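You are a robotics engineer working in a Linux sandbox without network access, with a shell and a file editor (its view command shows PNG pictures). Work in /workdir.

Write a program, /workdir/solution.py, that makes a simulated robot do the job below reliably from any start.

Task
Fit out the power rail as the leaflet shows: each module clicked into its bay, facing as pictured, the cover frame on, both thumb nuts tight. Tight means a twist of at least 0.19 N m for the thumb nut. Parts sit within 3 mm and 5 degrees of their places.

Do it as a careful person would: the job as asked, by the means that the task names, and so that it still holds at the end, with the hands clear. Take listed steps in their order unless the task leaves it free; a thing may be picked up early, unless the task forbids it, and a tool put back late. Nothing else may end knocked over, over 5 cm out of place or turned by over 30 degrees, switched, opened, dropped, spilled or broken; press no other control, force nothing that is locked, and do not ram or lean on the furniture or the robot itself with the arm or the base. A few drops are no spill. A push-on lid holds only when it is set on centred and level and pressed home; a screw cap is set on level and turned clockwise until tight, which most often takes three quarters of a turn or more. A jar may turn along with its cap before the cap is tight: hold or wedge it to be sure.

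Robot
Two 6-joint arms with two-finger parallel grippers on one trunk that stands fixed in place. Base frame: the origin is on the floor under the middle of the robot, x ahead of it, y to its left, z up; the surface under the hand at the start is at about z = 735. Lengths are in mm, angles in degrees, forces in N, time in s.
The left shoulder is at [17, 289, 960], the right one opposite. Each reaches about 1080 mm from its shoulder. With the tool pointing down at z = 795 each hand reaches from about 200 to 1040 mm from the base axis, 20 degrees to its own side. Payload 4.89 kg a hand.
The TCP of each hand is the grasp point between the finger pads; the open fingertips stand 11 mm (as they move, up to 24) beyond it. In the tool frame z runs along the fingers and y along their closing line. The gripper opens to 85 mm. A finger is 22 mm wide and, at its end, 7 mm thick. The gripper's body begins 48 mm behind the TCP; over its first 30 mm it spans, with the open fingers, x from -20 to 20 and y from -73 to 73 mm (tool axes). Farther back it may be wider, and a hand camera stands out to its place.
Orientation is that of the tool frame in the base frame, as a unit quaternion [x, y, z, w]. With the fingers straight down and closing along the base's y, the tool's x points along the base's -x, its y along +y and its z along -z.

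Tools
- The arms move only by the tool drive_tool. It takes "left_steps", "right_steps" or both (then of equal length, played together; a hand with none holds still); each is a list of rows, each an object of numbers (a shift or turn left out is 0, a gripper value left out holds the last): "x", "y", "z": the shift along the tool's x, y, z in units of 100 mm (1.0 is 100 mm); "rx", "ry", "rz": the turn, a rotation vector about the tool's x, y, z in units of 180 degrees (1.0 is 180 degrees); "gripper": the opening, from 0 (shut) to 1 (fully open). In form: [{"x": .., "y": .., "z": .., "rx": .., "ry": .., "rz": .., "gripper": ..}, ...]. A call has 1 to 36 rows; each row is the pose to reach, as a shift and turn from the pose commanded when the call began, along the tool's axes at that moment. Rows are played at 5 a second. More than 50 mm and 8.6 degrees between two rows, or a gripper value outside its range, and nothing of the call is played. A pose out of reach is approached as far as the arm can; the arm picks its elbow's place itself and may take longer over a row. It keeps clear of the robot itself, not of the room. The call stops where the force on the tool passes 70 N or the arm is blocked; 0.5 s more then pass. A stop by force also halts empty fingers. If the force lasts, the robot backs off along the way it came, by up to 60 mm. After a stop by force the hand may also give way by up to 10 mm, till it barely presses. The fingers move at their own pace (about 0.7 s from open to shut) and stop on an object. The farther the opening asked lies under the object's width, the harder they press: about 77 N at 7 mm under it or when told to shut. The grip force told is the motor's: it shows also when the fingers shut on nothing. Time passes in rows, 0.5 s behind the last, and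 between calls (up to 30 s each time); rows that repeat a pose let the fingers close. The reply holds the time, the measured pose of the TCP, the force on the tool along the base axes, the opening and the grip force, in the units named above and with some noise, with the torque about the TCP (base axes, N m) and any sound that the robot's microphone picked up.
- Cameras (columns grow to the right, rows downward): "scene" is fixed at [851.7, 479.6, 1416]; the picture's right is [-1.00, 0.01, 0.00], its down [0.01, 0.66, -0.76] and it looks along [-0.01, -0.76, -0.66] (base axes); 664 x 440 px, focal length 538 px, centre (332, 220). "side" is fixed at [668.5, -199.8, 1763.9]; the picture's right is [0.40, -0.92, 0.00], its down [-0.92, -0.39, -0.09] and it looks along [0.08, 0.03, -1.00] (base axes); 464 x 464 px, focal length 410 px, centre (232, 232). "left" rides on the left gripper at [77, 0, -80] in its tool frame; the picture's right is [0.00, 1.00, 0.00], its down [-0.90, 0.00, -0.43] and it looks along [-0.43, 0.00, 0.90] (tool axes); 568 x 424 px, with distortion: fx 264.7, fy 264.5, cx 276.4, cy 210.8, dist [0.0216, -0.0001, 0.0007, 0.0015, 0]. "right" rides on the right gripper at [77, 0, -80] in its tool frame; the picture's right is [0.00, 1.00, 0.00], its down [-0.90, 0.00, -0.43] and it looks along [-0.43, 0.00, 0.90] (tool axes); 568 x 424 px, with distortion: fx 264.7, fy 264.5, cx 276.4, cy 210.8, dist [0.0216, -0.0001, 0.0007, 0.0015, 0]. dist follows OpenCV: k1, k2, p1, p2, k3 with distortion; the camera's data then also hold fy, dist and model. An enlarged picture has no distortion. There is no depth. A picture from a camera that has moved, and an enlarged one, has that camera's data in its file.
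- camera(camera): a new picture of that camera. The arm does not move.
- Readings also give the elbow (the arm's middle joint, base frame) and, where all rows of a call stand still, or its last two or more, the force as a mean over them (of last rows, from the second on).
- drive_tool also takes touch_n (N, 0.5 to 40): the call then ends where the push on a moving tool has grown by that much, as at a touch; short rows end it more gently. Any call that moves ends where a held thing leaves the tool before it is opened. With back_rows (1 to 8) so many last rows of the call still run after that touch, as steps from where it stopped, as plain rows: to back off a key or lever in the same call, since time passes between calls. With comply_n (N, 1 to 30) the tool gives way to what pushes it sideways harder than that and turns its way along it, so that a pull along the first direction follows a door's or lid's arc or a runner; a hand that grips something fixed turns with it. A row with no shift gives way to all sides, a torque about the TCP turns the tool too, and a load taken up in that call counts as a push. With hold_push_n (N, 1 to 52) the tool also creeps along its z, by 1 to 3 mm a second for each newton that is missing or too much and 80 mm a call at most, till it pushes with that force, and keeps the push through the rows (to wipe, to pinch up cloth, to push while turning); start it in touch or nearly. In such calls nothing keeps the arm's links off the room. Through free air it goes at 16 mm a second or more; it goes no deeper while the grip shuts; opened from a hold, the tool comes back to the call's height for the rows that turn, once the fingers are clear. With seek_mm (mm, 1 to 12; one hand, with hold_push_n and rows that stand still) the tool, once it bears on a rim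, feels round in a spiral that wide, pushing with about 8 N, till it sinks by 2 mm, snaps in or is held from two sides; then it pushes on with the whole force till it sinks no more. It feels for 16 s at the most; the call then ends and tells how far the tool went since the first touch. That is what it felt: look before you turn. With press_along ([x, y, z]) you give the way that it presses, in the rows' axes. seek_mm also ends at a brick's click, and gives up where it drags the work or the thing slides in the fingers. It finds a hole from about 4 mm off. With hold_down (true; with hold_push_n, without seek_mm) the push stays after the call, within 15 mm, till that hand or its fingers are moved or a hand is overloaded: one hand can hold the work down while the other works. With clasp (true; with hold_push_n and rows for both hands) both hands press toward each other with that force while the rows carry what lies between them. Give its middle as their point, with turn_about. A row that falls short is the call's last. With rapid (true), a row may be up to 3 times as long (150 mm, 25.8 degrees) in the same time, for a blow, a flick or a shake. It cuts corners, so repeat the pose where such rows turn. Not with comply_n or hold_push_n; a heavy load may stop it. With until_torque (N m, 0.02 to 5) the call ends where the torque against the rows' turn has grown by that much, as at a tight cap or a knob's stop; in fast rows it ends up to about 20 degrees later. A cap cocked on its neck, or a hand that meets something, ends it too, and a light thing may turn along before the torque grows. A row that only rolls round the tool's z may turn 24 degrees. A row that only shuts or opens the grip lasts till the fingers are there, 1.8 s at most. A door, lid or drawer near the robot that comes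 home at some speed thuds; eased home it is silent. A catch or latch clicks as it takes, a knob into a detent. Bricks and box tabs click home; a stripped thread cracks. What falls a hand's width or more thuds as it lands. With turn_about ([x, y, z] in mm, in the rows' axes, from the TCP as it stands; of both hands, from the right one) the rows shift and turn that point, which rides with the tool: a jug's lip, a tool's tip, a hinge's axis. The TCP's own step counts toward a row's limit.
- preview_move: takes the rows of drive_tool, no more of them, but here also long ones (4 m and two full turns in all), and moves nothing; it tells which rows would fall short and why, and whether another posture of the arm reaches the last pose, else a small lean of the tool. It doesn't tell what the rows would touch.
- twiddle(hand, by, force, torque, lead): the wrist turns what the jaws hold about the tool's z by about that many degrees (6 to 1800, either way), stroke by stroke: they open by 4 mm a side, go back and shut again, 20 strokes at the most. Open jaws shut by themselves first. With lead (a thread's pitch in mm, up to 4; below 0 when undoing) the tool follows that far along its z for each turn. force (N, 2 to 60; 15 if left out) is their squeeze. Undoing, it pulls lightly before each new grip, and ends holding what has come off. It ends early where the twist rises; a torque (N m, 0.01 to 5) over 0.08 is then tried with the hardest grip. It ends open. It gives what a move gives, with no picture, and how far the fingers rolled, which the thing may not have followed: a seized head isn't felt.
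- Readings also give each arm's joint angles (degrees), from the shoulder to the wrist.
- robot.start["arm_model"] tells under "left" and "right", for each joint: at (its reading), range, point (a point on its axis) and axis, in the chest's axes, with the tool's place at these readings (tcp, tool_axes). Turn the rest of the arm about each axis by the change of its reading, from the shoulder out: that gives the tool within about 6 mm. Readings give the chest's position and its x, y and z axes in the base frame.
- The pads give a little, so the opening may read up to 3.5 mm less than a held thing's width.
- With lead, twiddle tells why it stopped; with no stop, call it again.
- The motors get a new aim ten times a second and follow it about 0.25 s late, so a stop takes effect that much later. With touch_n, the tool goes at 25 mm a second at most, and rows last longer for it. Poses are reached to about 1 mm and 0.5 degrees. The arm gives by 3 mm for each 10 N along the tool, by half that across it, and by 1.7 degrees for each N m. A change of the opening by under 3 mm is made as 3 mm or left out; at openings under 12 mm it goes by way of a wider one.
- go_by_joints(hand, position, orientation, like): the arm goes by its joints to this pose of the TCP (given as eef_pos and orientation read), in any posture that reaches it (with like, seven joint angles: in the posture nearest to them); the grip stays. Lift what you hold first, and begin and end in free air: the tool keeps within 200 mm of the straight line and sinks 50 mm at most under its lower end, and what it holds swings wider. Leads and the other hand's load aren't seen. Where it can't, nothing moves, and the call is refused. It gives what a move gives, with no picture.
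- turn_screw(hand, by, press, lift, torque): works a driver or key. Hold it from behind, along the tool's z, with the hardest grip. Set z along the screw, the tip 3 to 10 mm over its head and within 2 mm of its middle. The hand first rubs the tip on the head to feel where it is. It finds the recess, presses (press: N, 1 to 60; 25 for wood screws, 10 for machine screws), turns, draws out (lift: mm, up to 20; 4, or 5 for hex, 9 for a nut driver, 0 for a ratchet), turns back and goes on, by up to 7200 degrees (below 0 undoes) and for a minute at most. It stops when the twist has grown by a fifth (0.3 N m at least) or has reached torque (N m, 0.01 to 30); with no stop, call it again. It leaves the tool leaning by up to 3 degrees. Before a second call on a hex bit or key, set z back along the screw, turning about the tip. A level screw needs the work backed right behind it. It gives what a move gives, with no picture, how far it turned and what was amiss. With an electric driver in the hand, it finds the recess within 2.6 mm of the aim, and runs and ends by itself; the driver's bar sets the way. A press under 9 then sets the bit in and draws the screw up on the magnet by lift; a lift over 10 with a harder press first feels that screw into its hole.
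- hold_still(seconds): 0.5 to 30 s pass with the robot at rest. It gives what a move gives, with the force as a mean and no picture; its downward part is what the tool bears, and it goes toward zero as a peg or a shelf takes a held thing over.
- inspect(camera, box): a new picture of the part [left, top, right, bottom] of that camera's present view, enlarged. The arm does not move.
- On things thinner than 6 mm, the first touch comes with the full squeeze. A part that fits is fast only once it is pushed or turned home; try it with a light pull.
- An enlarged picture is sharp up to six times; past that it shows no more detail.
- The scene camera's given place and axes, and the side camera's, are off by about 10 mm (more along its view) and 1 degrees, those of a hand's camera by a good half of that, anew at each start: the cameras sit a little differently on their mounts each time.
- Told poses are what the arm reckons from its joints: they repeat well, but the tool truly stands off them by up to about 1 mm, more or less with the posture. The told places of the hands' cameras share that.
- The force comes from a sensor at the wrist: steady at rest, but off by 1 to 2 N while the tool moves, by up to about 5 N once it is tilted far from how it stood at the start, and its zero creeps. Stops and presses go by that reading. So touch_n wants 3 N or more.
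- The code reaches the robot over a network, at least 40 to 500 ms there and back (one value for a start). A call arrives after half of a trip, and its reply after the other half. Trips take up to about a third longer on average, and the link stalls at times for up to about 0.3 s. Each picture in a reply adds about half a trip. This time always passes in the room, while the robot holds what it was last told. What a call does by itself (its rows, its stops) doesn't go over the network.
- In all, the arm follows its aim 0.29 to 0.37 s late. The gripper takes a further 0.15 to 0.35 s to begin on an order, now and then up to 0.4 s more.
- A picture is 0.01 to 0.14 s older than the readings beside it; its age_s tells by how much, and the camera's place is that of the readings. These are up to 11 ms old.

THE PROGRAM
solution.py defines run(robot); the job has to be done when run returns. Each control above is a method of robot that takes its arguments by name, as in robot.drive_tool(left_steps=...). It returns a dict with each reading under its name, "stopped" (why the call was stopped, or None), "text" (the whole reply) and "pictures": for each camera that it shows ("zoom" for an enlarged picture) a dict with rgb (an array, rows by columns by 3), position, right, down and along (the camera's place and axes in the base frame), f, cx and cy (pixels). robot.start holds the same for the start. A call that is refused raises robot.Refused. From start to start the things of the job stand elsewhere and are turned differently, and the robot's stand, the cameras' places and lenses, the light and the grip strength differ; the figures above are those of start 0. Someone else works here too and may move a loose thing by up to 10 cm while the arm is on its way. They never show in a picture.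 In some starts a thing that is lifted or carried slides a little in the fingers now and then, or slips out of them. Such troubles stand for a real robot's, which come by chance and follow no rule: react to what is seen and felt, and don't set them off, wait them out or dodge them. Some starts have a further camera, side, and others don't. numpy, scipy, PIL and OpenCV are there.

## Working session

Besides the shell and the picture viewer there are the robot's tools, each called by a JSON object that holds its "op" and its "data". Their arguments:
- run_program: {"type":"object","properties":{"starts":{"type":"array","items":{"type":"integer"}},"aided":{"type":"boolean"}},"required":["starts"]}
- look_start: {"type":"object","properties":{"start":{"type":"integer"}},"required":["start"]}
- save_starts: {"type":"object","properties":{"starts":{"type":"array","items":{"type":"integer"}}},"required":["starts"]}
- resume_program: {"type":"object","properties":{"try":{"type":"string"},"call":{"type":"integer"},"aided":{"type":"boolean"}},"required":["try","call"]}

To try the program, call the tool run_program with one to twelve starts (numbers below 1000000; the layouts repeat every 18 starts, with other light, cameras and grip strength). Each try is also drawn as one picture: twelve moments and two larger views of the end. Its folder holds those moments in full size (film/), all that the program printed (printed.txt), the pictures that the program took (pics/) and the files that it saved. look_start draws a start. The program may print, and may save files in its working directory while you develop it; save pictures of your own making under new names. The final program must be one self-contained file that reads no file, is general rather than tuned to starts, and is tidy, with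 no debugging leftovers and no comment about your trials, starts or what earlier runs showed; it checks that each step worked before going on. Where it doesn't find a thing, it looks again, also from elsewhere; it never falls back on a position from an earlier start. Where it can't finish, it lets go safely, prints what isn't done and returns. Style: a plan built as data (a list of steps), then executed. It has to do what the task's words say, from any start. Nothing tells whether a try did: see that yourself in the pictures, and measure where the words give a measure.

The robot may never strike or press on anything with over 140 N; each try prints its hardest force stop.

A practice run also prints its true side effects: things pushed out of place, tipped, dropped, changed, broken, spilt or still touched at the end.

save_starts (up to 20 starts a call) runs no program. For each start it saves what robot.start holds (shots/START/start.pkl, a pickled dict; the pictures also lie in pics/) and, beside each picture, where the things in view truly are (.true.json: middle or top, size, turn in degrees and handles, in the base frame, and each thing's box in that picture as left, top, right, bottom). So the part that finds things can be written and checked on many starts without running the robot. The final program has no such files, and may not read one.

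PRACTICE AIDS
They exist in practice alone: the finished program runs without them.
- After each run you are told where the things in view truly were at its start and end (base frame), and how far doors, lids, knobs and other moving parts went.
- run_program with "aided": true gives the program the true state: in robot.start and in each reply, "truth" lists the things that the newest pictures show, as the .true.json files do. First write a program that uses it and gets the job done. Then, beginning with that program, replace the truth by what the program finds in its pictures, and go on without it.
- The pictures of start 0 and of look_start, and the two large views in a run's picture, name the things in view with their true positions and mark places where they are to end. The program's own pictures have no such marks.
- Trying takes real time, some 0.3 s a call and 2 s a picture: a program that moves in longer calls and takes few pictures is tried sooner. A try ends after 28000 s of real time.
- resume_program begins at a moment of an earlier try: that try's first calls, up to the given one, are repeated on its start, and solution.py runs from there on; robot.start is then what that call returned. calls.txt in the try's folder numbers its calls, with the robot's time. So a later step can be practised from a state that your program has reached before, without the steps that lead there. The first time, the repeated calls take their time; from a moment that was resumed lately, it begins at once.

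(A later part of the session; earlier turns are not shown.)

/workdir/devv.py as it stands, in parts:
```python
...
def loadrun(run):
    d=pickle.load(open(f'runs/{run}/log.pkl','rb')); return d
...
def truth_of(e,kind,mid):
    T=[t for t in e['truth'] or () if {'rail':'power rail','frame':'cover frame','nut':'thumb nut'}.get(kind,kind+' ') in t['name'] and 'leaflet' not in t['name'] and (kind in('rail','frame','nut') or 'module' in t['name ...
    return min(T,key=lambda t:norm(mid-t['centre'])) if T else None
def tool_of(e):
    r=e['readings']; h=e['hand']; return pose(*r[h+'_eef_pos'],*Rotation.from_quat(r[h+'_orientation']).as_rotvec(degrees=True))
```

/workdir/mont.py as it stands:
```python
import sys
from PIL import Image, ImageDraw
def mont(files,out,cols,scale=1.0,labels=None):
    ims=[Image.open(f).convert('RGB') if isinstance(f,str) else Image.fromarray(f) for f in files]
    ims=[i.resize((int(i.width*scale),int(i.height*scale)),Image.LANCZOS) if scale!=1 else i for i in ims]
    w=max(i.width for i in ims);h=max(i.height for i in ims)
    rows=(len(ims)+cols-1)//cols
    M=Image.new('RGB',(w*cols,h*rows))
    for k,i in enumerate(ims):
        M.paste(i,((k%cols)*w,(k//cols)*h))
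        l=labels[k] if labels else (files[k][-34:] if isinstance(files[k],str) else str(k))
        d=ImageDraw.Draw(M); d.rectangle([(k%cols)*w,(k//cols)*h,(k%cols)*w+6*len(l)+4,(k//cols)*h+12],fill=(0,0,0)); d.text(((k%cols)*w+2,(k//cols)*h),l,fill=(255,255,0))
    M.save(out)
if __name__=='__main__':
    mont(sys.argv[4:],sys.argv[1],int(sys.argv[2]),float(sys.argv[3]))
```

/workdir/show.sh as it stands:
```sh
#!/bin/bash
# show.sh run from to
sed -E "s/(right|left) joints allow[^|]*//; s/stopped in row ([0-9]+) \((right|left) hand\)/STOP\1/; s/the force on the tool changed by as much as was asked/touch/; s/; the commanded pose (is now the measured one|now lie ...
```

```bash
cd /workdir; ./show.sh 016_start4 0 2000 170 | awk '/===== tighten the first/{p=1} p' | grep -vE "touch_n': 10|^ rail at|sighting None|survey $" | head -150
```

```text
[333 705s] ===== tighten the first thumb nut
[337 714s] examine nut at [ 673.4 -141.1 742.7] err [ 0.4 -0.1 -0.3] yaw -23.7/72.0 tilt 0.0/0
[340 723s] track nut at [ 673.7 -140.9 742.7] err [ 0.7 0.1 -0.3] yaw -23.6/72.0 tilt 0.0/0 sh 1.00
[346 736s] take nut right lean 0 cost 0 w 25.2/25 j [ 13. 41. 93. 135. 90. 126.]
[347 737s] r {} -> [673.7, -140.4, 842.7] F [1.6, 0, -1.4] M [-0.01, 0.26, 0.01] w 0.0 STOP6: the held thing left the tool | stopped in row 6 (right hand): the held thing
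[348 739s] r {'seconds': 1} -> [673.7, -140.4, 842.6] F [1.4, 0.1, -1.4] M [-0.02, 0.22, 0.01] w 0.0 
 nut at [ 724.6 -478.5 743. ] err [ 0.6 0.5 -0. ] yaw -92.1/-78.0 tilt 0.0/0
 nut at [ 597.3 -122.2 738.9] err [ 1.3 1.8 -4.1] yaw -108.9/85.0 tilt 48.4/180
[369 775s] examine nut at [ 596.3 -123.9 743.4] err [0.3 0.1 0.4] yaw 25.7/85.0 tilt 180.0/180
[371 782s] track nut at [ 596. -124.3 743.4] err [ 0. -0.3 0.4] yaw 25.7/85.0 tilt 180.0/180 sh 0.91
[377 795s] take nut right lean 0 cost 0.5 w 25.5/25 j [ 16. 36. 104. 140. 90. -69.]
[379 796s] check_hold nut at [ 596.3 -124.6 823.3] err [ 0.3 -0.6 0.3] yaw 25.2/85.0 tilt 179.7/180 sh 0.86 w 25.5
[381 801s] check_hold nut at [ 640.9 -122.8 822.9] err [-0.1 0.2 -0.1] yaw -89.5/-30.0 tilt 179.9/180 sh 0.91 w 25.5
[383 808s] r {'touch_n': 4} -> [640.9, -123.1, 761.8] F [1.5, -0.6, -0.5] M [0.09, 0.19, 0.03] w 25.5 STOP23: touch | stopped in row 23 (right hand): the force on the too
[385 812s] release ok
[389 818s] examine nut at [ 641.5 -123.2 743.2] err [ 0.5 -0.2 0.2] yaw 5.6/-31.0 tilt 180.0/180
[391 825s] track nut at [ 641.5 -123.4 743.2] err [ 0.5 -0.4 0.2] yaw 5.6/-31.0 tilt 180.0/180 sh 0.96
[397 838s] take nut right lean 0 cost 0.5 w 25.2/25 j [ 15. 40. 97. 136. 90. -50.]
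[399 840s] check_hold nut at [ 640.7 -123.6 823.5] err [-0.3 -0.6 -0.5] yaw 5.7/-31.0 tilt 179.6/180 sh 0.85 w 25.2
[401 844s] check_hold nut at [ 641.4 -123.1 823. ] err [-0.6 -0.1 -1. ] yaw -90.0/-126.0 tilt 179.8/180 sh 0.88 w 25.2
[403 851s] r {'touch_n': 4} -> [640.9, -123.4, 760.8] F [1.2, -0.2, -0.1] M [0.02, 0.16, 0.03] w 25.2 STOP22: touch | stopped in row 22 (right hand): the force on the too
[405 854s] release ok
[409 861s] examine nut at [ 641.3 -123.7 743.2] err [ -0.7 -0.7 -80.8] yaw -33.4/-126.0 tilt 180.0/180
[411 869s] track nut at [ 641.5 -123.8 743.2] err [ -0.5 -0.8 -80.8] yaw -33.4/-126.0 tilt 180.0/180 sh 0.99
[417 881s] take nut right lean 0 cost 0.5 w 25.5/25 j [ 15. 39. 97. 136. 90. -11.]
[419 883s] check_hold nut at [ 641.5 -123.8 822.8] err [0.5 0.2 0.8] yaw -33.7/-127.0 tilt 179.7/180 sh 0.89 w 25.5
[421 886s] check_hold nut at [ 641.2 -123.3 823.2] err [ 0.2 -0.3 0.2] yaw -89.7/177.0 tilt 179.8/180 sh 0.91 w 25.5
[423 890s] r {'touch_n': 4} -> [641.3, -123, 813.8] F [1.1, -1.2, 0.0] M [0.19, 0.19, 0.0] w 0.0 STOP8: the held thing left the tool | stopped in row 8 (right hand): the 
[424 892s] r {'seconds': 1} -> [641.2, -122.9, 813.9] F [0.8, -1, -0.2] M [0.16, 0.15, 0.0] w 0.0 
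 nut at [ 724.1 -478.8 742.9] err [ 0.1 0.2 -0.1] yaw -176.6/-78.0 tilt 0.0/0
 nut at [ 634.1 -126.6 739.3] err [-1.9 0.4 -3.7] yaw -6.1/149.0 tilt 45.8/180
[447 935s] examine nut at [ 636. -127.2 743. ] err [ 0. -0.2 0. ] yaw -45.2/149.0 tilt 180.0/180
[449 944s] track nut at [ 635.9 -127. 743.1] err [-0.1 0. 0.1] yaw -45.1/149.0 tilt 180.0/180 sh 0.94
[455 956s] take nut right lean 0 cost 0.5 w 24.9/25 j [ 15. 39. 98. 137. 90. 30.]
[457 958s] check_hold nut at [ 635.1 -126.6 823.5] err [-0.9 0.4 -0.5] yaw -45.2/149.0 tilt 179.7/180 sh 0.83 w 24.9
[459 961s] check_hold nut at [ 640.4 -123.8 822.3] err [-0.6 -0.8 -0.7] yaw 0.0/-166.0 tilt 179.8/180 sh 0.88 w 24.9
[461 968s] r {'touch_n': 4} -> [640.8, -123.9, 761.3] F [1.3, -0.5, 0.4] M [0.06, 0.14, 0.02] w 24.9 STOP23: touch | stopped in row 23 (right hand): the force on the tool
[463 972s] release ok
[467 979s] examine nut at [ 641.3 -123.4 743.4] err [0.3 0.6 0.4] yaw -18.7/-166.0 tilt 180.0/180
[469 990s] track nut at [ 641.3 -123.3 743.4] err [0.3 0.7 0.4] yaw -18.8/-166.0 tilt 180.0/180 sh 0.97
[475 1002s] take nut right lean 0 cost 0.5 w 25.5/25 j [ 15. 39. 97. 136. 90. 64.]
[477 1004s] check_hold nut at [ 641.5 -123.2 823.1] err [ 0.5 -0.2 1.1] yaw -18.7/-166.0 tilt 179.7/180 sh 0.92 w 25.5
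[479 1007s] check_hold nut at [ 640.4 -123.8 822.7] err [0.4 0.2 0.7] yaw -90.0/123.0 tilt 179.9/180 sh 0.92 w 25.5
[481 1014s] r {'touch_n': 4} -> [640.8, -123, 762.7] F [2.2, -0.1, 0.3] M [0.02, 0.28, 0.02] w 25.5 STOP22: touch | stopped in row 22 (right hand): the force on the tool 
[483 1018s] release ok
[487 1026s] examine nut at [ 640.5 -122.9 743.2] err [0.5 0.1 0.2] yaw 11.0/123.0 tilt 180.0/180
[489 1034s] track nut at [ 640.7 -123.1 743.2] err [ 0.7 -0.1 0.2] yaw 11.0/123.0 tilt 180.0/180 sh 0.96
[495 1046s] take nut right lean 0 cost 0.5 w 25.2/25 j [ 15. 39. 97. 136. 90. -26.]
[497 1048s] check_hold nut at [ 640.5 -123.7 823. ] err [0.5 0.3 0. ] yaw 11.1/123.0 tilt 179.7/180 sh 0.80 w 25.2
[499 1050s] check_hold nut at [ 640.4 -123.5 823.7] err [-0.6 -0.5 -0.3] yaw 0.3/112.0 tilt 179.8/179 sh 0.79 w 25.2
[501 1057s] r {'touch_n': 4} -> [641.4, -123.4, 761.5] F [1, -0.5, 1.3] M [0.07, 0.18, 0.05] w 25.2 STOP22: touch | stopped in row 22 (right hand): the force on the tool 
[503 1061s] release ok
[507 1068s] examine nut at [ 641.9 -123.3 743.3] err [-0.1 -0.3 0.3] yaw 7.5/111.0 tilt 180.0/180
[509 1075s] track nut at [ 641.7 -123.4 743.3] err [-0.3 -0.4 0.3] yaw 7.5/111.0 tilt 180.0/180 sh 0.97
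[515 1088s] take nut right lean 0 cost 0.5 w 24.9/25 j [ 15. 39. 97. 136. 90. -22.]
[517 1090s] check_hold nut at [ 641.3 -123.2 822.6] err [ 0.3 -0.2 0.6] yaw 7.3/112.0 tilt 179.5/180 sh 0.86 w 24.9
[519 1091s] check_hold nut at [ 641.3 -123.3 823.1] err [ 0.3 -0.3 1.1] yaw 0.3/105.0 tilt 179.5/179 sh 0.88 w 24.9
[521 1098s] r {'touch_n': 4} -> [641, -123.2, 762.1] F [0.8, -0.6, 1.4] M [0.08, 0.17, 0.0] w 24.9 STOP22: touch | stopped in row 22 (right hand): the force on the tool c
[523 1102s] release ok
[527 1109s] examine nut at [ 641.1 -123.2 743.3] err [ 0.1 -0.2 0.3] yaw -3.1/104.0 tilt 180.0/180
[529 1118s] track nut at [ 640.8 -123.3 743.3] err [-0.2 -0.3 0.3] yaw -3.1/104.0 tilt 180.0/180 sh 0.99
[535 1130s] take nut right lean 0 cost 0.5 w 24.9/25 j [ 15. 39. 98. 138. 90. 18.]
[537 1132s] check_hold nut at [ 640.3 -123.4 823. ] err [-0.7 -0.4 -1. ] yaw -2.8/104.0 tilt 179.5/180 sh 0.90 w 24.9
[539 1136s] check_hold nut at [ 640.6 -123.3 822.9] err [-0.4 0.7 -1.1] yaw -90.0/17.0 tilt 179.9/180 sh 0.90 w 24.9
[541 1143s] r {'touch_n': 4} -> [641.1, -123.6, 761.0] F [1.2, -0.4, 1.2] M [0.08, 0.18, 0.03] w 24.9 STOP23: touch | stopped in row 23 (right hand): the force on the too
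[543 1147s] release ok
[547 1154s] examine nut at [ 641. -123.9 743.2] err [-0. 0.1 0.2] yaw 0.4/17.0 tilt 180.0/180
[549 1162s] track nut at [ 640.8 -124.1 743.2] err [-0.2 -0.1 0.2] yaw 0.5/17.0 tilt 180.0/180 sh 0.96
[555 1174s] take nut right lean 0 cost 0.5 w 24.9/25 j [ 15. 39. 98. 137. 90. -16.]
[557 1176s] check_hold nut at [ 640.7 -123.9 823.5] err [-0.3 0.1 0.5] yaw 0.6/17.0 tilt 179.5/180 sh 0.86 w 24.9
[559 1178s] check_hold nut at [ 640.6 -124. 823.2] err [-0.4 0. 0.2] yaw 0.1/16.0 tilt 179.7/179 sh 0.92 w 24.9
[561 1185s] r {'touch_n': 4} -> [640.6, -123.7, 761.7] F [1, -0.4, 1.4] M [0.04, 0.18, 0.03] w 24.9 STOP22: touch | stopped in row 22 (right hand): the force on the tool 
[563 1189s] release ok
 nut at [ 724.6 -478.5 743. ] err [0.6 0.5 0. ] yaw -143.8/-78.0 tilt 0.0/0
 nut at [ 640.3 -123.1 743. ] err [-0.7 -0.1 0. ] yaw 148.9/15.0 tilt 180.0/180
[584 1226s] examine nut at [ 641.3 -123.2 743.2] err [ 0.3 -0.2 0.2] yaw -10.2/15.0 tilt 180.0/180
[586 1234s] track nut at [ 641.1 -123.2 743.2] err [ 0.1 -0.2 0.2] yaw -10.5/15.0 tilt 180.0/180 sh 0.99
[592 1246s] take nut right lean 0 cost 0.5 w 25.5/25 j [ 15. 39. 97. 137. 90. -124.]
[594 1248s] check_hold nut at [ 640.2 -123.5 823.2] err [0.2 0.5 0.2] yaw -10.3/15.0 tilt 179.8/180 sh 0.89 w 25.5
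[595 1251s] r {} -> [641.6, -123.9, 841.5] F [1.1, -0.4, 0.2] M [0.05, 0.17, -0.01] w 0.0 STOP12: the held thing left the tool | stopped in row 12 (right hand): the held 
[596 1253s] r {'seconds': 1} -> [641.5, -123.9, 841.3] F [1.1, -0.5, 0.2] M [0.06, 0.17, -0.01] w 0.0 
 nut at [ 724.3 -478.2 742.9] err [ 0.3 0.8 -0.1] yaw -96.7/-78.0 tilt 0.0/0
 nut at [ 641.7 -123.6 738.4] err [ 2.7 0.4 -4.6] yaw -156.4/-64.0 tilt 55.3/180
[617 1289s] examine nut at [ 639.4 -124.3 743.2] err [ 0.4 -0.3 0.2] yaw -24.2/-64.0 tilt 180.0/180
[619 1297s] track nut at [ 639.5 -124.2 743.2] err [ 0.5 -0.2 0.2] yaw -24.2/-64.0 tilt 180.0/180 sh 0.96
[625 1309s] take nut right lean 0 cost 0.5 w 25.2/25 j [ 15. 39. 98. 137. 90. -141.]
[627 1311s] check_hold nut at [ 639.4 -124.3 823.7] err [ 0.4 -0.3 -0.3] yaw -24.2/-64.0 tilt 179.7/180 sh 0.87 w 25.2
[629 1314s] check_hold nut at [ 641. -122.9 823.1] err [0. 0.1 0.1] yaw -89.8/-130.0 tilt 179.8/179 sh 0.85 w 25.2
[631 1321s] r {'touch_n': 4} -> [640.6, -123.3, 761.4] F [0.7, -0.4, 0.4] M [0.04, 0.05, 0.03] w 25.2 STOP22: touch | stopped in row 22 (right hand): the force on the too
[633 1325s] release ok
[637 1333s] examine nut at [ 640.9 -122.8 743.1] err [ -0.1 0.2 -79.9] yaw 6.7/-130.0 tilt 180.0/179
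[639 1341s] track nut at [ 640.6 -122.7 743.1] err [ -0.4 0.3 -79.9] yaw 6.7/-130.0 tilt 180.0/179 sh 0.97
[645 1354s] take nut right lean 0 cost 0.5 w 24.9/25 j [ 15. 39. 98. 137. 90. 8.]
[647 1356s] check_hold nut at [ 641.7 -122.8 823.2] err [0.7 0.2 0.2] yaw 7.1/-130.0 tilt 179.6/180 sh 0.90 w 24.9
[649 1360s] check_hold nut at [ 640.4 -122.4 822.2] err [ 0.4 -0.4 0.2] yaw -89.9/133.0 tilt 179.8/180 sh 0.92 w 24.9
[651 1366s] r {'touch_n': 4} -> [640.5, -123, 761.7] F [0.6, -0.5, 1.5] M [0.1, 0.09, 0.05] w 24.9 STOP22: touch | stopped in row 22 (right hand): the force on the tool c
[653 1370s] release ok
[657 1378s] examine nut at [ 640.4 -122.3 743. ] err [0.4 0.7 0. ] yaw -33.4/133.0 tilt 180.0/180
[659 1386s] track nut at [ 640.4 -122.3 743. ] err [0.4 0.7 0. ] yaw -33.4/133.0 tilt 180.0/180 sh 0.96
[665 1398s] take nut right lean 0 cost 0.5 w 24.9/25 j [ 15. 39. 97. 136. 90. -131.]
[667 1400s] check_hold nut at [ 640.4 -122. 822.2] err [ 0.4 -0. 0.2] yaw -33.4/133.0 tilt 179.7/180 sh 0.92 w 24.9
[669 1403s] check_hold nut at [ 640.3 -122.6 823.6] err [ 0.3 -0.6 0.6] yaw -90.0/76.0 tilt 179.9/180 sh 0.92 w 24.9
[671 1410s] r {'touch_n': 4} -> [640.3, -122.8, 761.9] F [1.2, -0.4, 0.6] M [0.05, 0.16, 0.03] w 24.9 STOP23: touch | stopped in row 23 (right hand): the force on the too
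[673 1414s] release ok
[677 1422s] examine nut at [ 640.3 -122.4 743.1] err [0.3 0.6 0.1] yaw 3.7/76.0 tilt 180.0/180
[679 1430s] track nut at [ 640.3 -122.5 743.2] err [0.3 0.5 0.2] yaw 3.7/76.0 tilt 180.0/180 sh 0.97
[685 1442s] take nut right lean 0 cost 0.5 w 24.9/25 j [ 15. 39. 97. 137. 90. 11.]
[686 1444s] r {} -> [639.9, -121.9, 841.8] F [0.9, 0, -0.5] M [-0.01, 0.12, -0.04] w 0.0 STOP7: the held thing left the tool | stopped in row 7 (right hand): the held thi
[687 1446s] r {'seconds': 1} -> [639.9, -121.9, 841.6] F [0.8, -0.1, -0.6] M [0, 0.11, -0.03] w 0.0 
 nut at [ 638.3 -122.2 743.1] err [0.3 0.8 0.1] yaw -70.8/78.0 tilt 180.0/180
 nut at [ 724.1 -478.4 743. ] err [0.1 0.6 0. ] yaw -34.0/-78.0 tilt 0.0/0
[708 1485s] examine nut at [ 638.1 -122.7 743.1] err [0.1 0.3 0.1] yaw -44.2/78.0 tilt 180.0/180
[710 1492s] track nut at [ 638.3 -122.4 743.2] err [0.3 0.6 0.2] yaw -44.1/78.0 tilt 180.0/180 sh 0.99
[716 1504s] take nut right lean 0 cost 0.5 w 25.5/25 j [ 15. 39. 98. 137. 90. -31.]
[718 1506s] check_hold nut at [ 638.4 -122.1 822.5] err [0.4 0.9 0.5] yaw -43.9/78.0 tilt 179.8/180 sh 0.90 w 25.5
[720 1512s] check_hold nut at [ 640.8 -123.2 823.2] err [ 0.8 -0.2 0.2] yaw 179.8/-58.0 tilt 179.6/180 sh 0.90 w 25.5
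[722 1518s] r {'touch_n': 4} -> [640, -122.8, 775.0] F [1.1, -0.2, 0.5] M [0.02, 0.14, 0.0] w 0.0 STOP18: the held thing left the tool | stopped in row 18 (right hand): t
[723 1519s] r {'seconds': 1} -> [640, -122.8, 775.0] F [1, -0.4, 0.0] M [0.06, 0.14, 0.01] w 0.0 
 nut at [ 645.6 -125.7 739.3] err [ 5.6 -2.7 -83.7] yaw -161.2/-58.0 tilt 11.9/180
 nut at [ 724.7 -478.4 743. ] err [ 0.7 0.6 -0. ] yaw -96.5/-78.0 tilt 0.0/0
[745 1556s] examine nut at [ 644.9 -125.9 743.3] err [ 4.9 -2.9 -79.7] yaw -13.8/-58.0 tilt 180.0/180
[748 1568s] track nut at [ 644.9 -125.8 743.3] err [ 4.9 -2.8 -79.7] yaw -13.9/-58.0 tilt 180.0/180 sh 0.94
[754 1580s] take nut right lean 0 cost 0.5 w 25.5/25 j [ 15. 40. 97. 136. 90. 119.]
[756 1582s] check_hold nut at [ 644.8 -125.5 822.7] err [-0.2 0.5 0.7] yaw -13.8/-40.0 tilt 179.9/180 sh 0.87 w 25.5
[759 1589s] check_hold nut at [ 640.1 -122.8 822.5] err [0.1 0.2 0.5] yaw 179.8/154.0 tilt 179.8/180 sh 0.90 w 25.5
[761 1596s] r {'touch_n': 4} -> [641.1, -123.9, 761.9] F [1.3, 0.2, 0.1] M [-0.01, 0.15, 0.02] w 25.5 STOP22: touch | stopped in row 22 (right hand): the force on the too
[763 1600s] release ok
[767 1608s] examine nut at [ 641. -123.6 743.1] err [0. 0.4 0.1] yaw 15.9/154.0 tilt 180.0/180
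[769 1615s] track nut at [ 640.9 -123.6 743.2] err [-0.1 0.4 0.2] yaw 15.9/154.0 tilt 180.0/180 sh 0.93
[775 1628s] take nut right lean 0 cost 0.5 w 24.9/25 j [ 15. 39. 97. 137. 90. -60.]
[777 1630s] check_hold nut at [ 640.6 -123.1 823.8] err [ 0.6 0.9 -0.2] yaw 15.7/153.0 tilt 179.7/180 sh 0.88 w 24.9
[778 1632s] r {} -> [641.2, -123.9, 841.9] F [1.2, -0.2, -0.1] M [0.02, 0.14, 0.0] w 0.0 STOP6: the held thing left the tool thud | stopped in row 6 (right hand): the hel
[779 1633s] r {'seconds': 1} -> [641.2, -123.9, 841.9] F [1, -0.3, -0.1] M [0.04, 0.12, 0.0] w 0.0 
 nut at [ 724.1 -478.7 742.9] err [ 0.1 0.3 -0.1] yaw -143.1/-78.0 tilt 0.0/0
 nut at [ 657.2 -126.7 743. ] err [0.2 0.3 0. ] yaw 109.8/38.0 tilt 0.0/0
[801 1675s] examine nut at [ 657.6 -126.6 742.8] err [ 0.6 0.4 -0.2] yaw 34.2/38.0 tilt 0.0/0
[803 1679s] track nut at [ 657.6 -126.7 742.8] err [ 0.6 0.3 -0.2] yaw 34.3/38.0 tilt 0.0/0 sh 0.94
[807 1688s] take nut right lean 1 cost 0 w 25.5/25 j [ 14. 41. 94. 135. 90. -50.]
[809 1691s] check_hold nut at [ 658.2 -126.4 822.7] err [ 0.2 -0.4 -0.3] yaw 34.4/38.0 tilt 0.5/0 sh 0.92 w 25.5
[810 1693s] r {} -> [765.4, -117.4, 848.5] F [1.2, -0.2, 0.2] M [0.01, 0.13, 0.0] w 0.0 STOP8: the held thing left the tool | stopped in row 8 (right hand): the held thin
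[811 1695s] r {'seconds': 1} -> [765.3, -117.3, 848.4] F [1.1, -0.3, -0.1] M [0.01, 0.13, 0.0] w 0.0 thud 
[812 1697s] cpu 175.514631822
```

```bash
cd /workdir && cat > k35.py <<'E'
from devv import *
import sys,re
for run in sys.argv[1:]:
    d=loadrun(run); out=[]
    for e in d['log']:
        h=e['state']['hands'][e['hand']]
        if h['held'] and h['held'][0]!='rail':
            k=h['held'][0]; P=tool_of(e)@h['hold']; t=truth_of(e,k,P[:3,3])
            if t is None: continue
            err=np.array(t['centre'])-P[:3,3]
            out.append((e['n'],k,err.round(1).tolist()))
    print(run,len(out),[o for o in out if abs(o[2][2])>1.8 or norm(o[2])>3])
E
python k35.py 016_start{3,4,5,9,1,2,6,13} 013_start16; for s in 3 5 9; do echo == $s; ./show.sh 016_start$s 0 2000 150 | grep -B3 "left the tool" | grep -E "take|left the|check_hold"; done
```

```text
016_start3 23 [(98, 'red', [-0.5, 0.3, -6.0]), (358, 'frame', [0.5, -0.9, 2.0])]
016_start4 51 [(104, 'white', [-0.1, 0.8, -4.9]), (208, 'yellow', [-0.0, -2.2, -10.5]), (258, 'green', [0.3, -0.4, -5.2]), (310, 'frame', [-0.2, 1.5, -5.7])]
016_start5 29 [(244, 'white', [-0.2, 0.5, -4.2]), (302, 'yellow', [-0.5, -0.5, -4.5]), (362, 'frame', [0.8, -0.7, -7.1]), (384, 'frame', [-0.8, 1.3, -5.3])]
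016_start9 62 [(130, 'white', [-0.3, 0.4, -2.3]), (229, 'yellow', [-0.5, 1.3, -4.6]), (313, 'frame', [-0.5, 0.2, -7.0])]
016_start1 26 []
016_start2 30 []
016_start6 24 []
016_start13 30 []
013_start16 26 [(264, 'green', [-0.5, 0.5, -2.7])]
== 3
[293 732s] take green right lean 0 cost 0.2 w 44.0/44 j [ 12. 42. 88. 131. 90. -94.]
[294 734s] r {} -> [701.7, -151.2, 858.2] F [-0.4, 0, 0.0] M [0, -0.06, 0.0] w 32.8 STOP7: the held thing left the tool | stopped in row 7 (right hand
[550 1398s] take nut right lean 30 cost 0.5 w 25.2/25 j [ -9. 68. 47. 124. 118. -110.]
[552 1401s] check_hold nut at [ 936.4 -550.8 823.2] err [ 0.4 0.2 -0.8] yaw -51.6/169.0 tilt 0.4/0 sh 0.90 w 25.2
[553 1404s] r {} -> [870.7, -474, 849.5] F [0.7, -0.3, 1.3] M [0.11, 0, 0.01] w 0.0 STOP8: the held thing left the tool | stopped in row 8 (right hand
== 5
[179 479s] take white right lean 0 cost 0.2 w 44.0/44 j [ 20. 48. 76. 124. 90. -70.]
[180 481s] r {} -> [712, -42.9, 858.7] F [-1, 0.1, -0.6] M [-0.02, -0.17, 0.01] w 27.2 STOP5: the held thing left the tool | stopped in row 5 (right h
[421 1071s] take nut right lean 0 cost 0 w 25.2/25 j [ -6. 60. 54. 114. 90. -59.]
[423 1073s] check_hold nut at [ 897. -381.5 822.7] err [-0. 0.5 0.7] yaw -127.3/164.0 tilt 0.1/0 sh 0.92 w 25.2
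[424 1076s] r {} -> [842.5, -313.8, 843.0] F [-0.3, -0.1, -1.0] M [0.01, -0.06, 0.0] w 0.0 STOP5: the held thing left the tool | stopped in row 5 (rig
== 9
[454 966s] take nut right lean 0 cost 0 w 25.7/25 j [ -0. 43. 89. 131. 90. 130.]
[455 967s] r {} -> [742.6, -289, 843.1] F [-0.4, -0.3, 0.3] M [0.04, -0.06, -0.02] w 0.0 STOP5: the held thing left the tool | stopped in row 5 (right
[899 1916s] take nut right lean 0 cost 0.5 w 25.7/25 j [ 4. 41. 95. 135. 90. -41.]
[900 1918s] r {} -> [702.5, -243.9, 841.9] F [0.7, -1.1, -0.6] M [0.15, 0.1, -0.01] w 0.0 STOP7: the held thing left the tool | stopped in row 7 (righ
```

```bash
cd /workdir && ./show.sh 016_start9 0 2000 150 | awk '/===== tighten the second/{p=1} p' | grep -E "take|left the|examine|^ nut" | cut -c1-120 | head -70
```

```text
[445 945s] examine nut at [ 742.9 -289.4 751. ] err [ 0.9 -0.4 -0. ] yaw 49.8/23.0 tilt 0.0/0
[454 966s] take nut right lean 0 cost 0 w 25.7/25 j [ -0. 43. 89. 131. 90. 130.]
[455 967s] r {} -> [742.6, -289, 843.1] F [-0.4, -0.3, 0.3] M [0.04, -0.06, -0.02] w 0.0 STOP5: the held thing left the 
 nut at [ 704.1 -251.2 743.1] err [-37.9 37.8 -7.9] yaw 157.1/23.0 tilt 180.0/0
[477 1008s] examine nut at [ 703.9 -251. 743.3] err [-38.1 38. -7.7] yaw 21.0/23.0 tilt 180.0/0
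[485 1026s] take nut right lean 0 cost 0.5 w 25.1/25 j [ 3. 41. 95. 135. 90. -48.]
[497 1050s] examine nut at [ 702.1 -245.2 743.2] err [ 0.1 -0.2 0.2] yaw -60.7/-77.0 tilt 180.0/180
[505 1068s] take nut right lean 0 cost 0.5 w 24.8/25 j [ 4. 40. 95. 136. 90. -56.]
[517 1092s] examine nut at [ 700.8 -245. 743.4] err [ 0.8 -0. 0.4] yaw -18.8/-107.0 tilt 180.0/180
[525 1111s] take nut right lean 0 cost 0.5 w 25.7/25 j [ 4. 40. 95. 135. 90. -38.]
[537 1134s] examine nut at [ 702.3 -245.2 743.2] err [ 1.3 -0.2 -78.8] yaw 33.7/-177.0 tilt 180.0/180
[545 1153s] take nut right lean 0 cost 0.5 w 25.7/25 j [ 4. 40. 95. 136. 90. -30.]
[557 1178s] examine nut at [ 700.8 -243.8 743.4] err [ -0.2 0.2 -78.6] yaw -13.8/58.0 tilt 180.0/180
[565 1197s] take nut right lean 1 cost 0.5 w 24.8/25 j [ 4. 40. 95. 135. 90. -42.]
[577 1220s] examine nut at [ 701.4 -245.3 743.2] err [ 0.4 -0.3 0.2] yaw -21.6/-17.0 tilt 180.0/180
[585 1239s] take nut right lean 0 cost 0.5 w 25.7/25 j [ 4. 40. 95. 136. 90. -35.]
 nut at [ 701.8 -245.4 743.1] err [ 0.8 -0.4 0.1] yaw 149.7/-85.0 tilt 180.0/180
[614 1294s] examine nut at [ 702. -245.1 743.1] err [ 1. -0.1 0.1] yaw -37.7/-85.0 tilt 180.0/180
[622 1313s] take nut right lean 0 cost 0.5 w 24.8/25 j [ 4. 40. 95. 135. 90. -49.]
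[634 1336s] examine nut at [ 702.1 -243.3 743.1] err [ 0.1 -0.3 0.1] yaw -32.3/-137.0 tilt 180.0/180
[642 1353s] take nut right lean 0 cost 0.5 w 24.8/25 j [ 4. 41. 94. 135. 90. -54.]
[654 1376s] examine nut at [ 700.8 -243.5 743.4] err [ -0.2 0.5 -78.6] yaw -5.1/165.0 tilt 180.0/180
[662 1395s] take nut right lean 0 cost 0.5 w 25.1/25 j [ 4. 40. 95. 136. 90. -51.]
[675 1423s] examine nut at [ 701.7 -243.7 743.1] err [0.7 0.3 0.1] yaw 20.1/-10.0 tilt 180.0/180
[684 1447s] take nut right lean 0 cost 0.5 w 25.7/25 j [ 4. 41. 95. 135. 90. 134.]
[696 1474s] examine nut at [ 701.1 -243.1 743.3] err [ 0.1 -0.1 0.3] yaw -30.3/149.0 tilt 180.0/180
[704 1492s] take nut right lean 0 cost 0.5 w 25.7/25 j [ 4. 41. 95. 135. 90. -56.]
[716 1515s] examine nut at [ 701.3 -243.6 743.1] err [0.3 0.4 0.1] yaw 24.7/78.0 tilt 180.0/180
[725 1539s] take nut right lean 0 cost 0.5 w 25.1/25 j [ 4. 40. 95. 135. 90. 129.]
 nut at [ 701.5 -243.8 743.1] err [ 0.5 -0.8 0.1] yaw -86.9/-131.0 tilt 180.0/180
[754 1595s] examine nut at [ 701.2 -243.3 743.3] err [ 0.2 -0.3 0.3] yaw -13.9/-131.0 tilt 180.0/180
[762 1613s] take nut right lean 1 cost 0.5 w 25.7/25 j [ 4. 41. 94. 134. 90. -42.]
[775 1642s] examine nut at [ 702.2 -244.4 743.3] err [ 0.2 -0.4 -79.7] yaw -22.8/-26.0 tilt 180.0/179
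[780 1657s] take nut right lean 0 cost 0.5 w 25.7/25 j [ 4. 40. 95. 136. 90. -33.]
[793 1686s] examine nut at [ 702.6 -242.9 743.1] err [ 0.6 1.1 -79.9] yaw -30.7/86.0 tilt 180.0/179
[801 1704s] take nut right lean 0 cost 0.5 w 25.7/25 j [ 4. 41. 95. 135. 90. -56.]
[813 1729s] examine nut at [ 701.7 -244.2 743.4] err [ 0.7 -0.2 0.4] yaw -51.3/-64.0 tilt 180.0/180
[822 1753s] take nut right lean 0 cost 0.5 w 24.8/25 j [ 4. 41. 95. 136. 90. 145.]
[835 1783s] examine nut at [ 702.3 -242.4 743.1] err [ 0.3 0.6 -79.9] yaw 15.3/167.0 tilt 180.0/180
[843 1802s] take nut right lean 0 cost 0.5 w 25.7/25 j [ 4. 41. 94. 135. 90. -42.]
[855 1828s] examine nut at [ 701.8 -243.6 743.1] err [ -0.2 0.4 -78.9] yaw 12.3/-119.0 tilt 180.0/180
[863 1846s] take nut right lean 0 cost 0.5 w 25.1/25 j [ 4. 41. 95. 135. 90. -38.]
 nut at [ 702.2 -243.2 743. ] err [ 0.2 -0.2 -0. ] yaw -155.6/-41.0 tilt 180.0/180
[891 1898s] examine nut at [ 702. -243.2 743.3] err [ 0. -0.2 0.3] yaw -14.8/-41.0 tilt 180.0/180
[899 1916s] take nut right lean 0 cost 0.5 w 25.7/25 j [ 4. 41. 95. 135. 90. -41.]
[900 1918s] r {} -> [702.5, -243.9, 841.9] F [0.7, -1.1, -0.6] M [0.15, 0.1, -0.01] w 0.0 STOP7: the held thing left the
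 nut at [ 690.6 -237.4 747.5] err [ 0.6 -0.4 -0.5] yaw -37.4/-119.0 tilt 90.0/90
[922 1958s] examine nut at [ 690.6 -237.4 747.4] err [ 0.6 -0.4 -0.6] yaw -25.4/-119.0 tilt 90.0/90
[930 1977s] take nut right lean 60 cost 0.5 w 25.1/25 j [-4. 72. 37. 51. 70. 12.]
[942 2001s] examine nut at [ 689.7 -243.5 742.9] err [ 0.7 -0.5 -0.1] yaw -16.4/-172.0 tilt 0.0/0
[948 2019s] take nut right lean 0 cost 0 w 25.1/25 j [ 4. 39. 97. 137. 90. 140.]
[1044 2234s] take rail right lean 0 cost 0 w 58.1/58 j [ 5. 66. 42. 108. 90. 83.]
[1053 2253s] ===== take the hands away
```

```bash
cd /workdir && for s in 6 13 3; do echo == $s; ./show.sh 016_start$s 0 2000 150 | grep -B4 -A12 "RETRY the fingers didn" | grep -vE "sighting" | head -18; done; echo; ./show.sh 016_start3 0 2000 150 | grep -B12 -A8 "RETRY the rail"
```

```text
== 6
[108 241s] ===== click in the first white outlet module
[112 253s] examine white at [723.4 12.9 757.8] err [ 0.4 -0.1 -0.2] yaw 94.2/94.0 tilt 11.3/11
[115 261s] track white at [723.2 12.9 757.7] err [ 0.2 -0.1 -0.3] yaw 94.4/94.0 tilt 11.2/11 sh 1.00
[117 267s] r {'touch_n': 10} -> [718.3, 13.4, 782.9] F [-0.2, 0.3, -0.3] M [-0.03, -0.02, 0.0] w 56.4 
[121 273s] take RETRY the fingers didn't close on the white part
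[139 300s] survey 
 rail at [ 882.8 -179.4 772. ] err [-0.2 0.6 0. ] yaw -78.0/-78.0 tilt 0.0/0
 frame at [1033.2 -165.1 749.9] err [ 0.2 -0.1 -0.1] yaw 89.9/-90.0 tilt 0.0/0
 yellow at [790.7 29.4 762.2] err [-0.3 0.4 0.2] yaw -82.5/-82.0 tilt 0.0/0
 blue at [ 795.8 -343.5 762.2] err [-0.2 -0.5 0.2] yaw -90.6/-90.0 tilt 0.0/0
 white at [700.2 62. 754. ] err [-0.8 -0. 0. ] yaw 98.9/99.0 tilt 0.0/0
 white at [ 948.3 -438.3 759.8] err [-0.7 -0.3 -0.2] yaw 69.3/69.0 tilt 13.1/13
 green at [ 784. -162.8 762.2] err [-0. 0.2 0.2] yaw 59.1/59.0 tilt 0.0/0
 nut at [ 693.4 -290.1 743. ] err [-0.6 -0.1 -0. ] yaw -122.7/74.0 tilt 0.0/0
 nut at [871.2 76.6 750.9] err [ 0.2 0.6 -0.1] yaw -17.9/-95.0 tilt 0.0/0
[143 320s] examine white at [700.7 61.6 754. ] err [-0.3 -0.4 -0. ] yaw 98.4/99.0 tilt 0.0/0
== 13
[89 225s] ===== click in the first white outlet module
[93 235s] examine white at [705.9 54.5 758.2] err [-0.1 -0.5 0.2] yaw 90.0/90.0 tilt 11.3/11
[95 238s] track white at [705.7 54.8 758.1] err [-0.3 -0.2 0.1] yaw 89.8/90.0 tilt 11.3/11 sh 0.99
[97 245s] r {'touch_n': 10} -> [700.5, 55, 782.7] F [0.2, -0.4, 0.1] M [0.07, -0.01, 0.02] w 56.4 
[101 252s] take RETRY the fingers didn't close on the white part
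[120 288s] survey 
 rail at [ 861.5 -199.9 772. ] err [-0.5 0.1 0. ] yaw -89.4/-89.0 tilt 0.0/0
 frame at [1006. -174. 750.2] err [-1. -0. 0.2] yaw 87.9/-92.0 tilt 0.0/0
 green at [687.3 -45.6 754.1] err [-0.7 0.4 0.1] yaw -100.6/-101.0 tilt 0.0/0
 blue at [ 784.9 -451.6 759.3] err [-0.1 0.4 1.3] yaw 130.3/130.0 tilt 8.5/9
 yellow at [795.1 24.6 762.1] err [-0.9 -0.4 0.1] yaw 173.6/174.0 tilt 0.0/0
 white at [ 701.7 -393.8 760.9] err [-0.3 0.2 0.9] yaw 54.0/54.0 tilt 12.9/13
 white at [647.4 28.6 756.9] err [ 0.4 -0.4 -0.1] yaw -91.5/120.0 tilt 90.0/90
 nut at [ 862.7 -448. 743. ] err [-0.3 0. 0. ] yaw -75.8/-129.0 tilt 0.0/0
 nut at [909.3 57.1 751. ] err [-0.7 0.1 0. ] yaw -74.2/-2.0 tilt 0.0/0
[127 318s] examine white at [647.1 28.6 757.1] err [ 0.1 -0.4 0.1] yaw 120.5/120.0 tilt 90.0/90
== 3
[250 624s] ===== click in the green video module
[254 636s] examine green at [ 702.9 -230.2 753.8] err [-0.1 -0.2 -0.2] yaw -70.1/-70.0 tilt 0.0/0
[256 640s] track green at [ 702.9 -230.1 753.7] err [-0.1 -0.1 -0.3] yaw -70.1/-70.0 tilt 0.0/0 sh 1.00
[258 648s] r {'touch_n': 10} -> [703.3, -229.4, 778.3] F [-0.2, 0, 0.1] M [0.02, -0.03, 0.02] w 56.4 
[262 656s] take RETRY the fingers didn't close on the green part
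[281 693s] survey 
 rail at [ 886. -260.8 772. ] err [0. 0.2 0. ] yaw -89.7/-90.0 tilt 0.0/0
 frame at [1007.9 -155.8 750.3] err [-0.1 0.2 0.3] yaw 89.9/90.0 tilt 0.0/0
 green at [ 702.4 -151.8 754. ] err [-0.6 0.2 -0. ] yaw -74.6/-75.0 tilt 0.0/0
 nut at [ 935.7 -551.2 743. ] err [-0.3 0.8 -0. ] yaw -84.6/168.0 tilt 0.0/0
 nut at [771.4 -17.2 751.3] err [-0.6 -1.2 0.3] yaw 91.1/-160.0 tilt 52.8/0
[285 713s] examine green at [ 702.6 -151.7 753.8] err [-0.4 0.3 -0.2] yaw -74.8/-75.0 tilt 0.0/0
[287 716s] track green at [ 702.7 -151.6 753.8] err [-0.3 0.4 -0.2] yaw -74.6/-75.0 tilt 0.0/0 sh 1.00
[289 724s] r {'touch_n': 10} -> [702.9, -151.3, 778.8] F [-0.2, 0.2, 0.5] M [-0.03, -0.04, 0.03] w 56.0 
[293 732s] take green right lean 0 cost 0.2 w 44.0/44 j [ 12. 42. 88. 131. 90. -94.]
[294 734s] r {} -> [701.7, -151.2, 858.2] F [-0.4, 0, 0.0] M [0, -0.06, 0.0] w 32.8 STOP7: the held thing left the tool | stopped in row 7 (right hand

[372 924s] r {'touch_n': 10} -> [700.1, -229.7, 756.3] F [0.1, 0, 0.6] M [0, 0.01, 0.01] w 70.0 
[376 932s] take frame right lean 0 cost 0 w 58.0/58 j [ 5. 41. 94. 136. 90. -85.]
[378 935s] check_hold frame at [ 700.4 -154.6 822.7] err [ 0.4 -0.6 0.7] yaw 89.5/90.0 tilt 0.0/0 sh 0.91 w 58.0
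[380 938s] check_hold frame at [ 886.4 -260.9 819.7] err [ 0.4 -0.9 -2.3] yaw 90.0/90.0 tilt 0.0/0 sh 0.79 w 58.0
[380 938s] track rail at [ 886.7 -260.9 772. ] err [0.7 0.1 0. ] yaw -89.7/-90.0 tilt 0.0/0 sh 0.97
[382 943s] r {'touch_n': 6} -> [886.7, -336, 830.5] F [0.3, 0.3, -0.6] M [-0.13, 0.03, 0.0] w 58.0 
[386 951s] r {'touch_n': 4} -> [887.3, -336.4, 811.2] F [0, 0.2, -0.3] M [-0.14, 0.01, 0.0] w 58.0 STOP10: touch | stopped in row 10 (right hand): the
[387 955s] r {'hold_push_n': 12, } -> [887.4, -336.3, 807.3] F [0.4, 0.5, 10.5] M [-0.77, 0.02, -0.05] w 58.0 
[388 957s] r {'hold_push_n': 4, } -> [886.7, -336.5, 806.3] F [0.7, -1.5, -0.9] M [-0.17, 0.01, -0.09] w 58.0 
[389 976s] r {'hold_push_n': 12, 'seek_mm': 2.5} -> [881.9, -338, 797.3] F [5.2, 3, 6.4] M [-0.39, 0.18, 0.11] w 58.0 | the right tool went since the 
[390 979s] r {'hold_push_n': 4, } -> [881.7, -338.1, 797.3] F [4.6, 3.5, 3.3] M [-0.44, 0.03, 0.08] w 58.0 
[392 984s] release ok
[394 988s] track RETRY the rail part is no longer where it was
[427 1055s] sighting [ 0.1 -0.7 0.6] sh 0.80 frame at [ 878.6 -261.4 782.6] err [-0.4 0.6 0.6] yaw -87.5/92.0 tilt 0.0/0
[427 1055s] survey 
 rail at [ 879.3 -261.2 772. ] err [ 0.3 -0.2 0. ] yaw -87.6/-88.0 tilt 0.0/0
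 nut at [ 935.3 -551.4 742.9] err [-0.7 0.6 -0.1] yaw -66.7/168.0 tilt 0.0/0
 nut at [772.3 -16.2 750.8] err [ 0.3 -0.2 -0.2] yaw 55.6/-160.0 tilt 0.0/0
[430 1081s] r {'touch_n': 4} -> [872.8, -101.9, 812.4] F [0, -0.3, 1.3] M [0.05, 0.01, 0.01] w 32.1 STOP12: touch | stopped in row 12 (right hand): th
[431 1084s] r {'hold_push_n': 12, } -> [873.1, -101.8, 812.2] F [-2.7, -1.1, 11.2] M [0.03, 0.07, -0.02] w 32.1 
[432 1087s] r {'hold_push_n': 4, } -> [873.1, -101.8, 812.3] F [-0.9, -0.3, 3.0] M [0.02, -0.06, -0.01] w 32.1 
```

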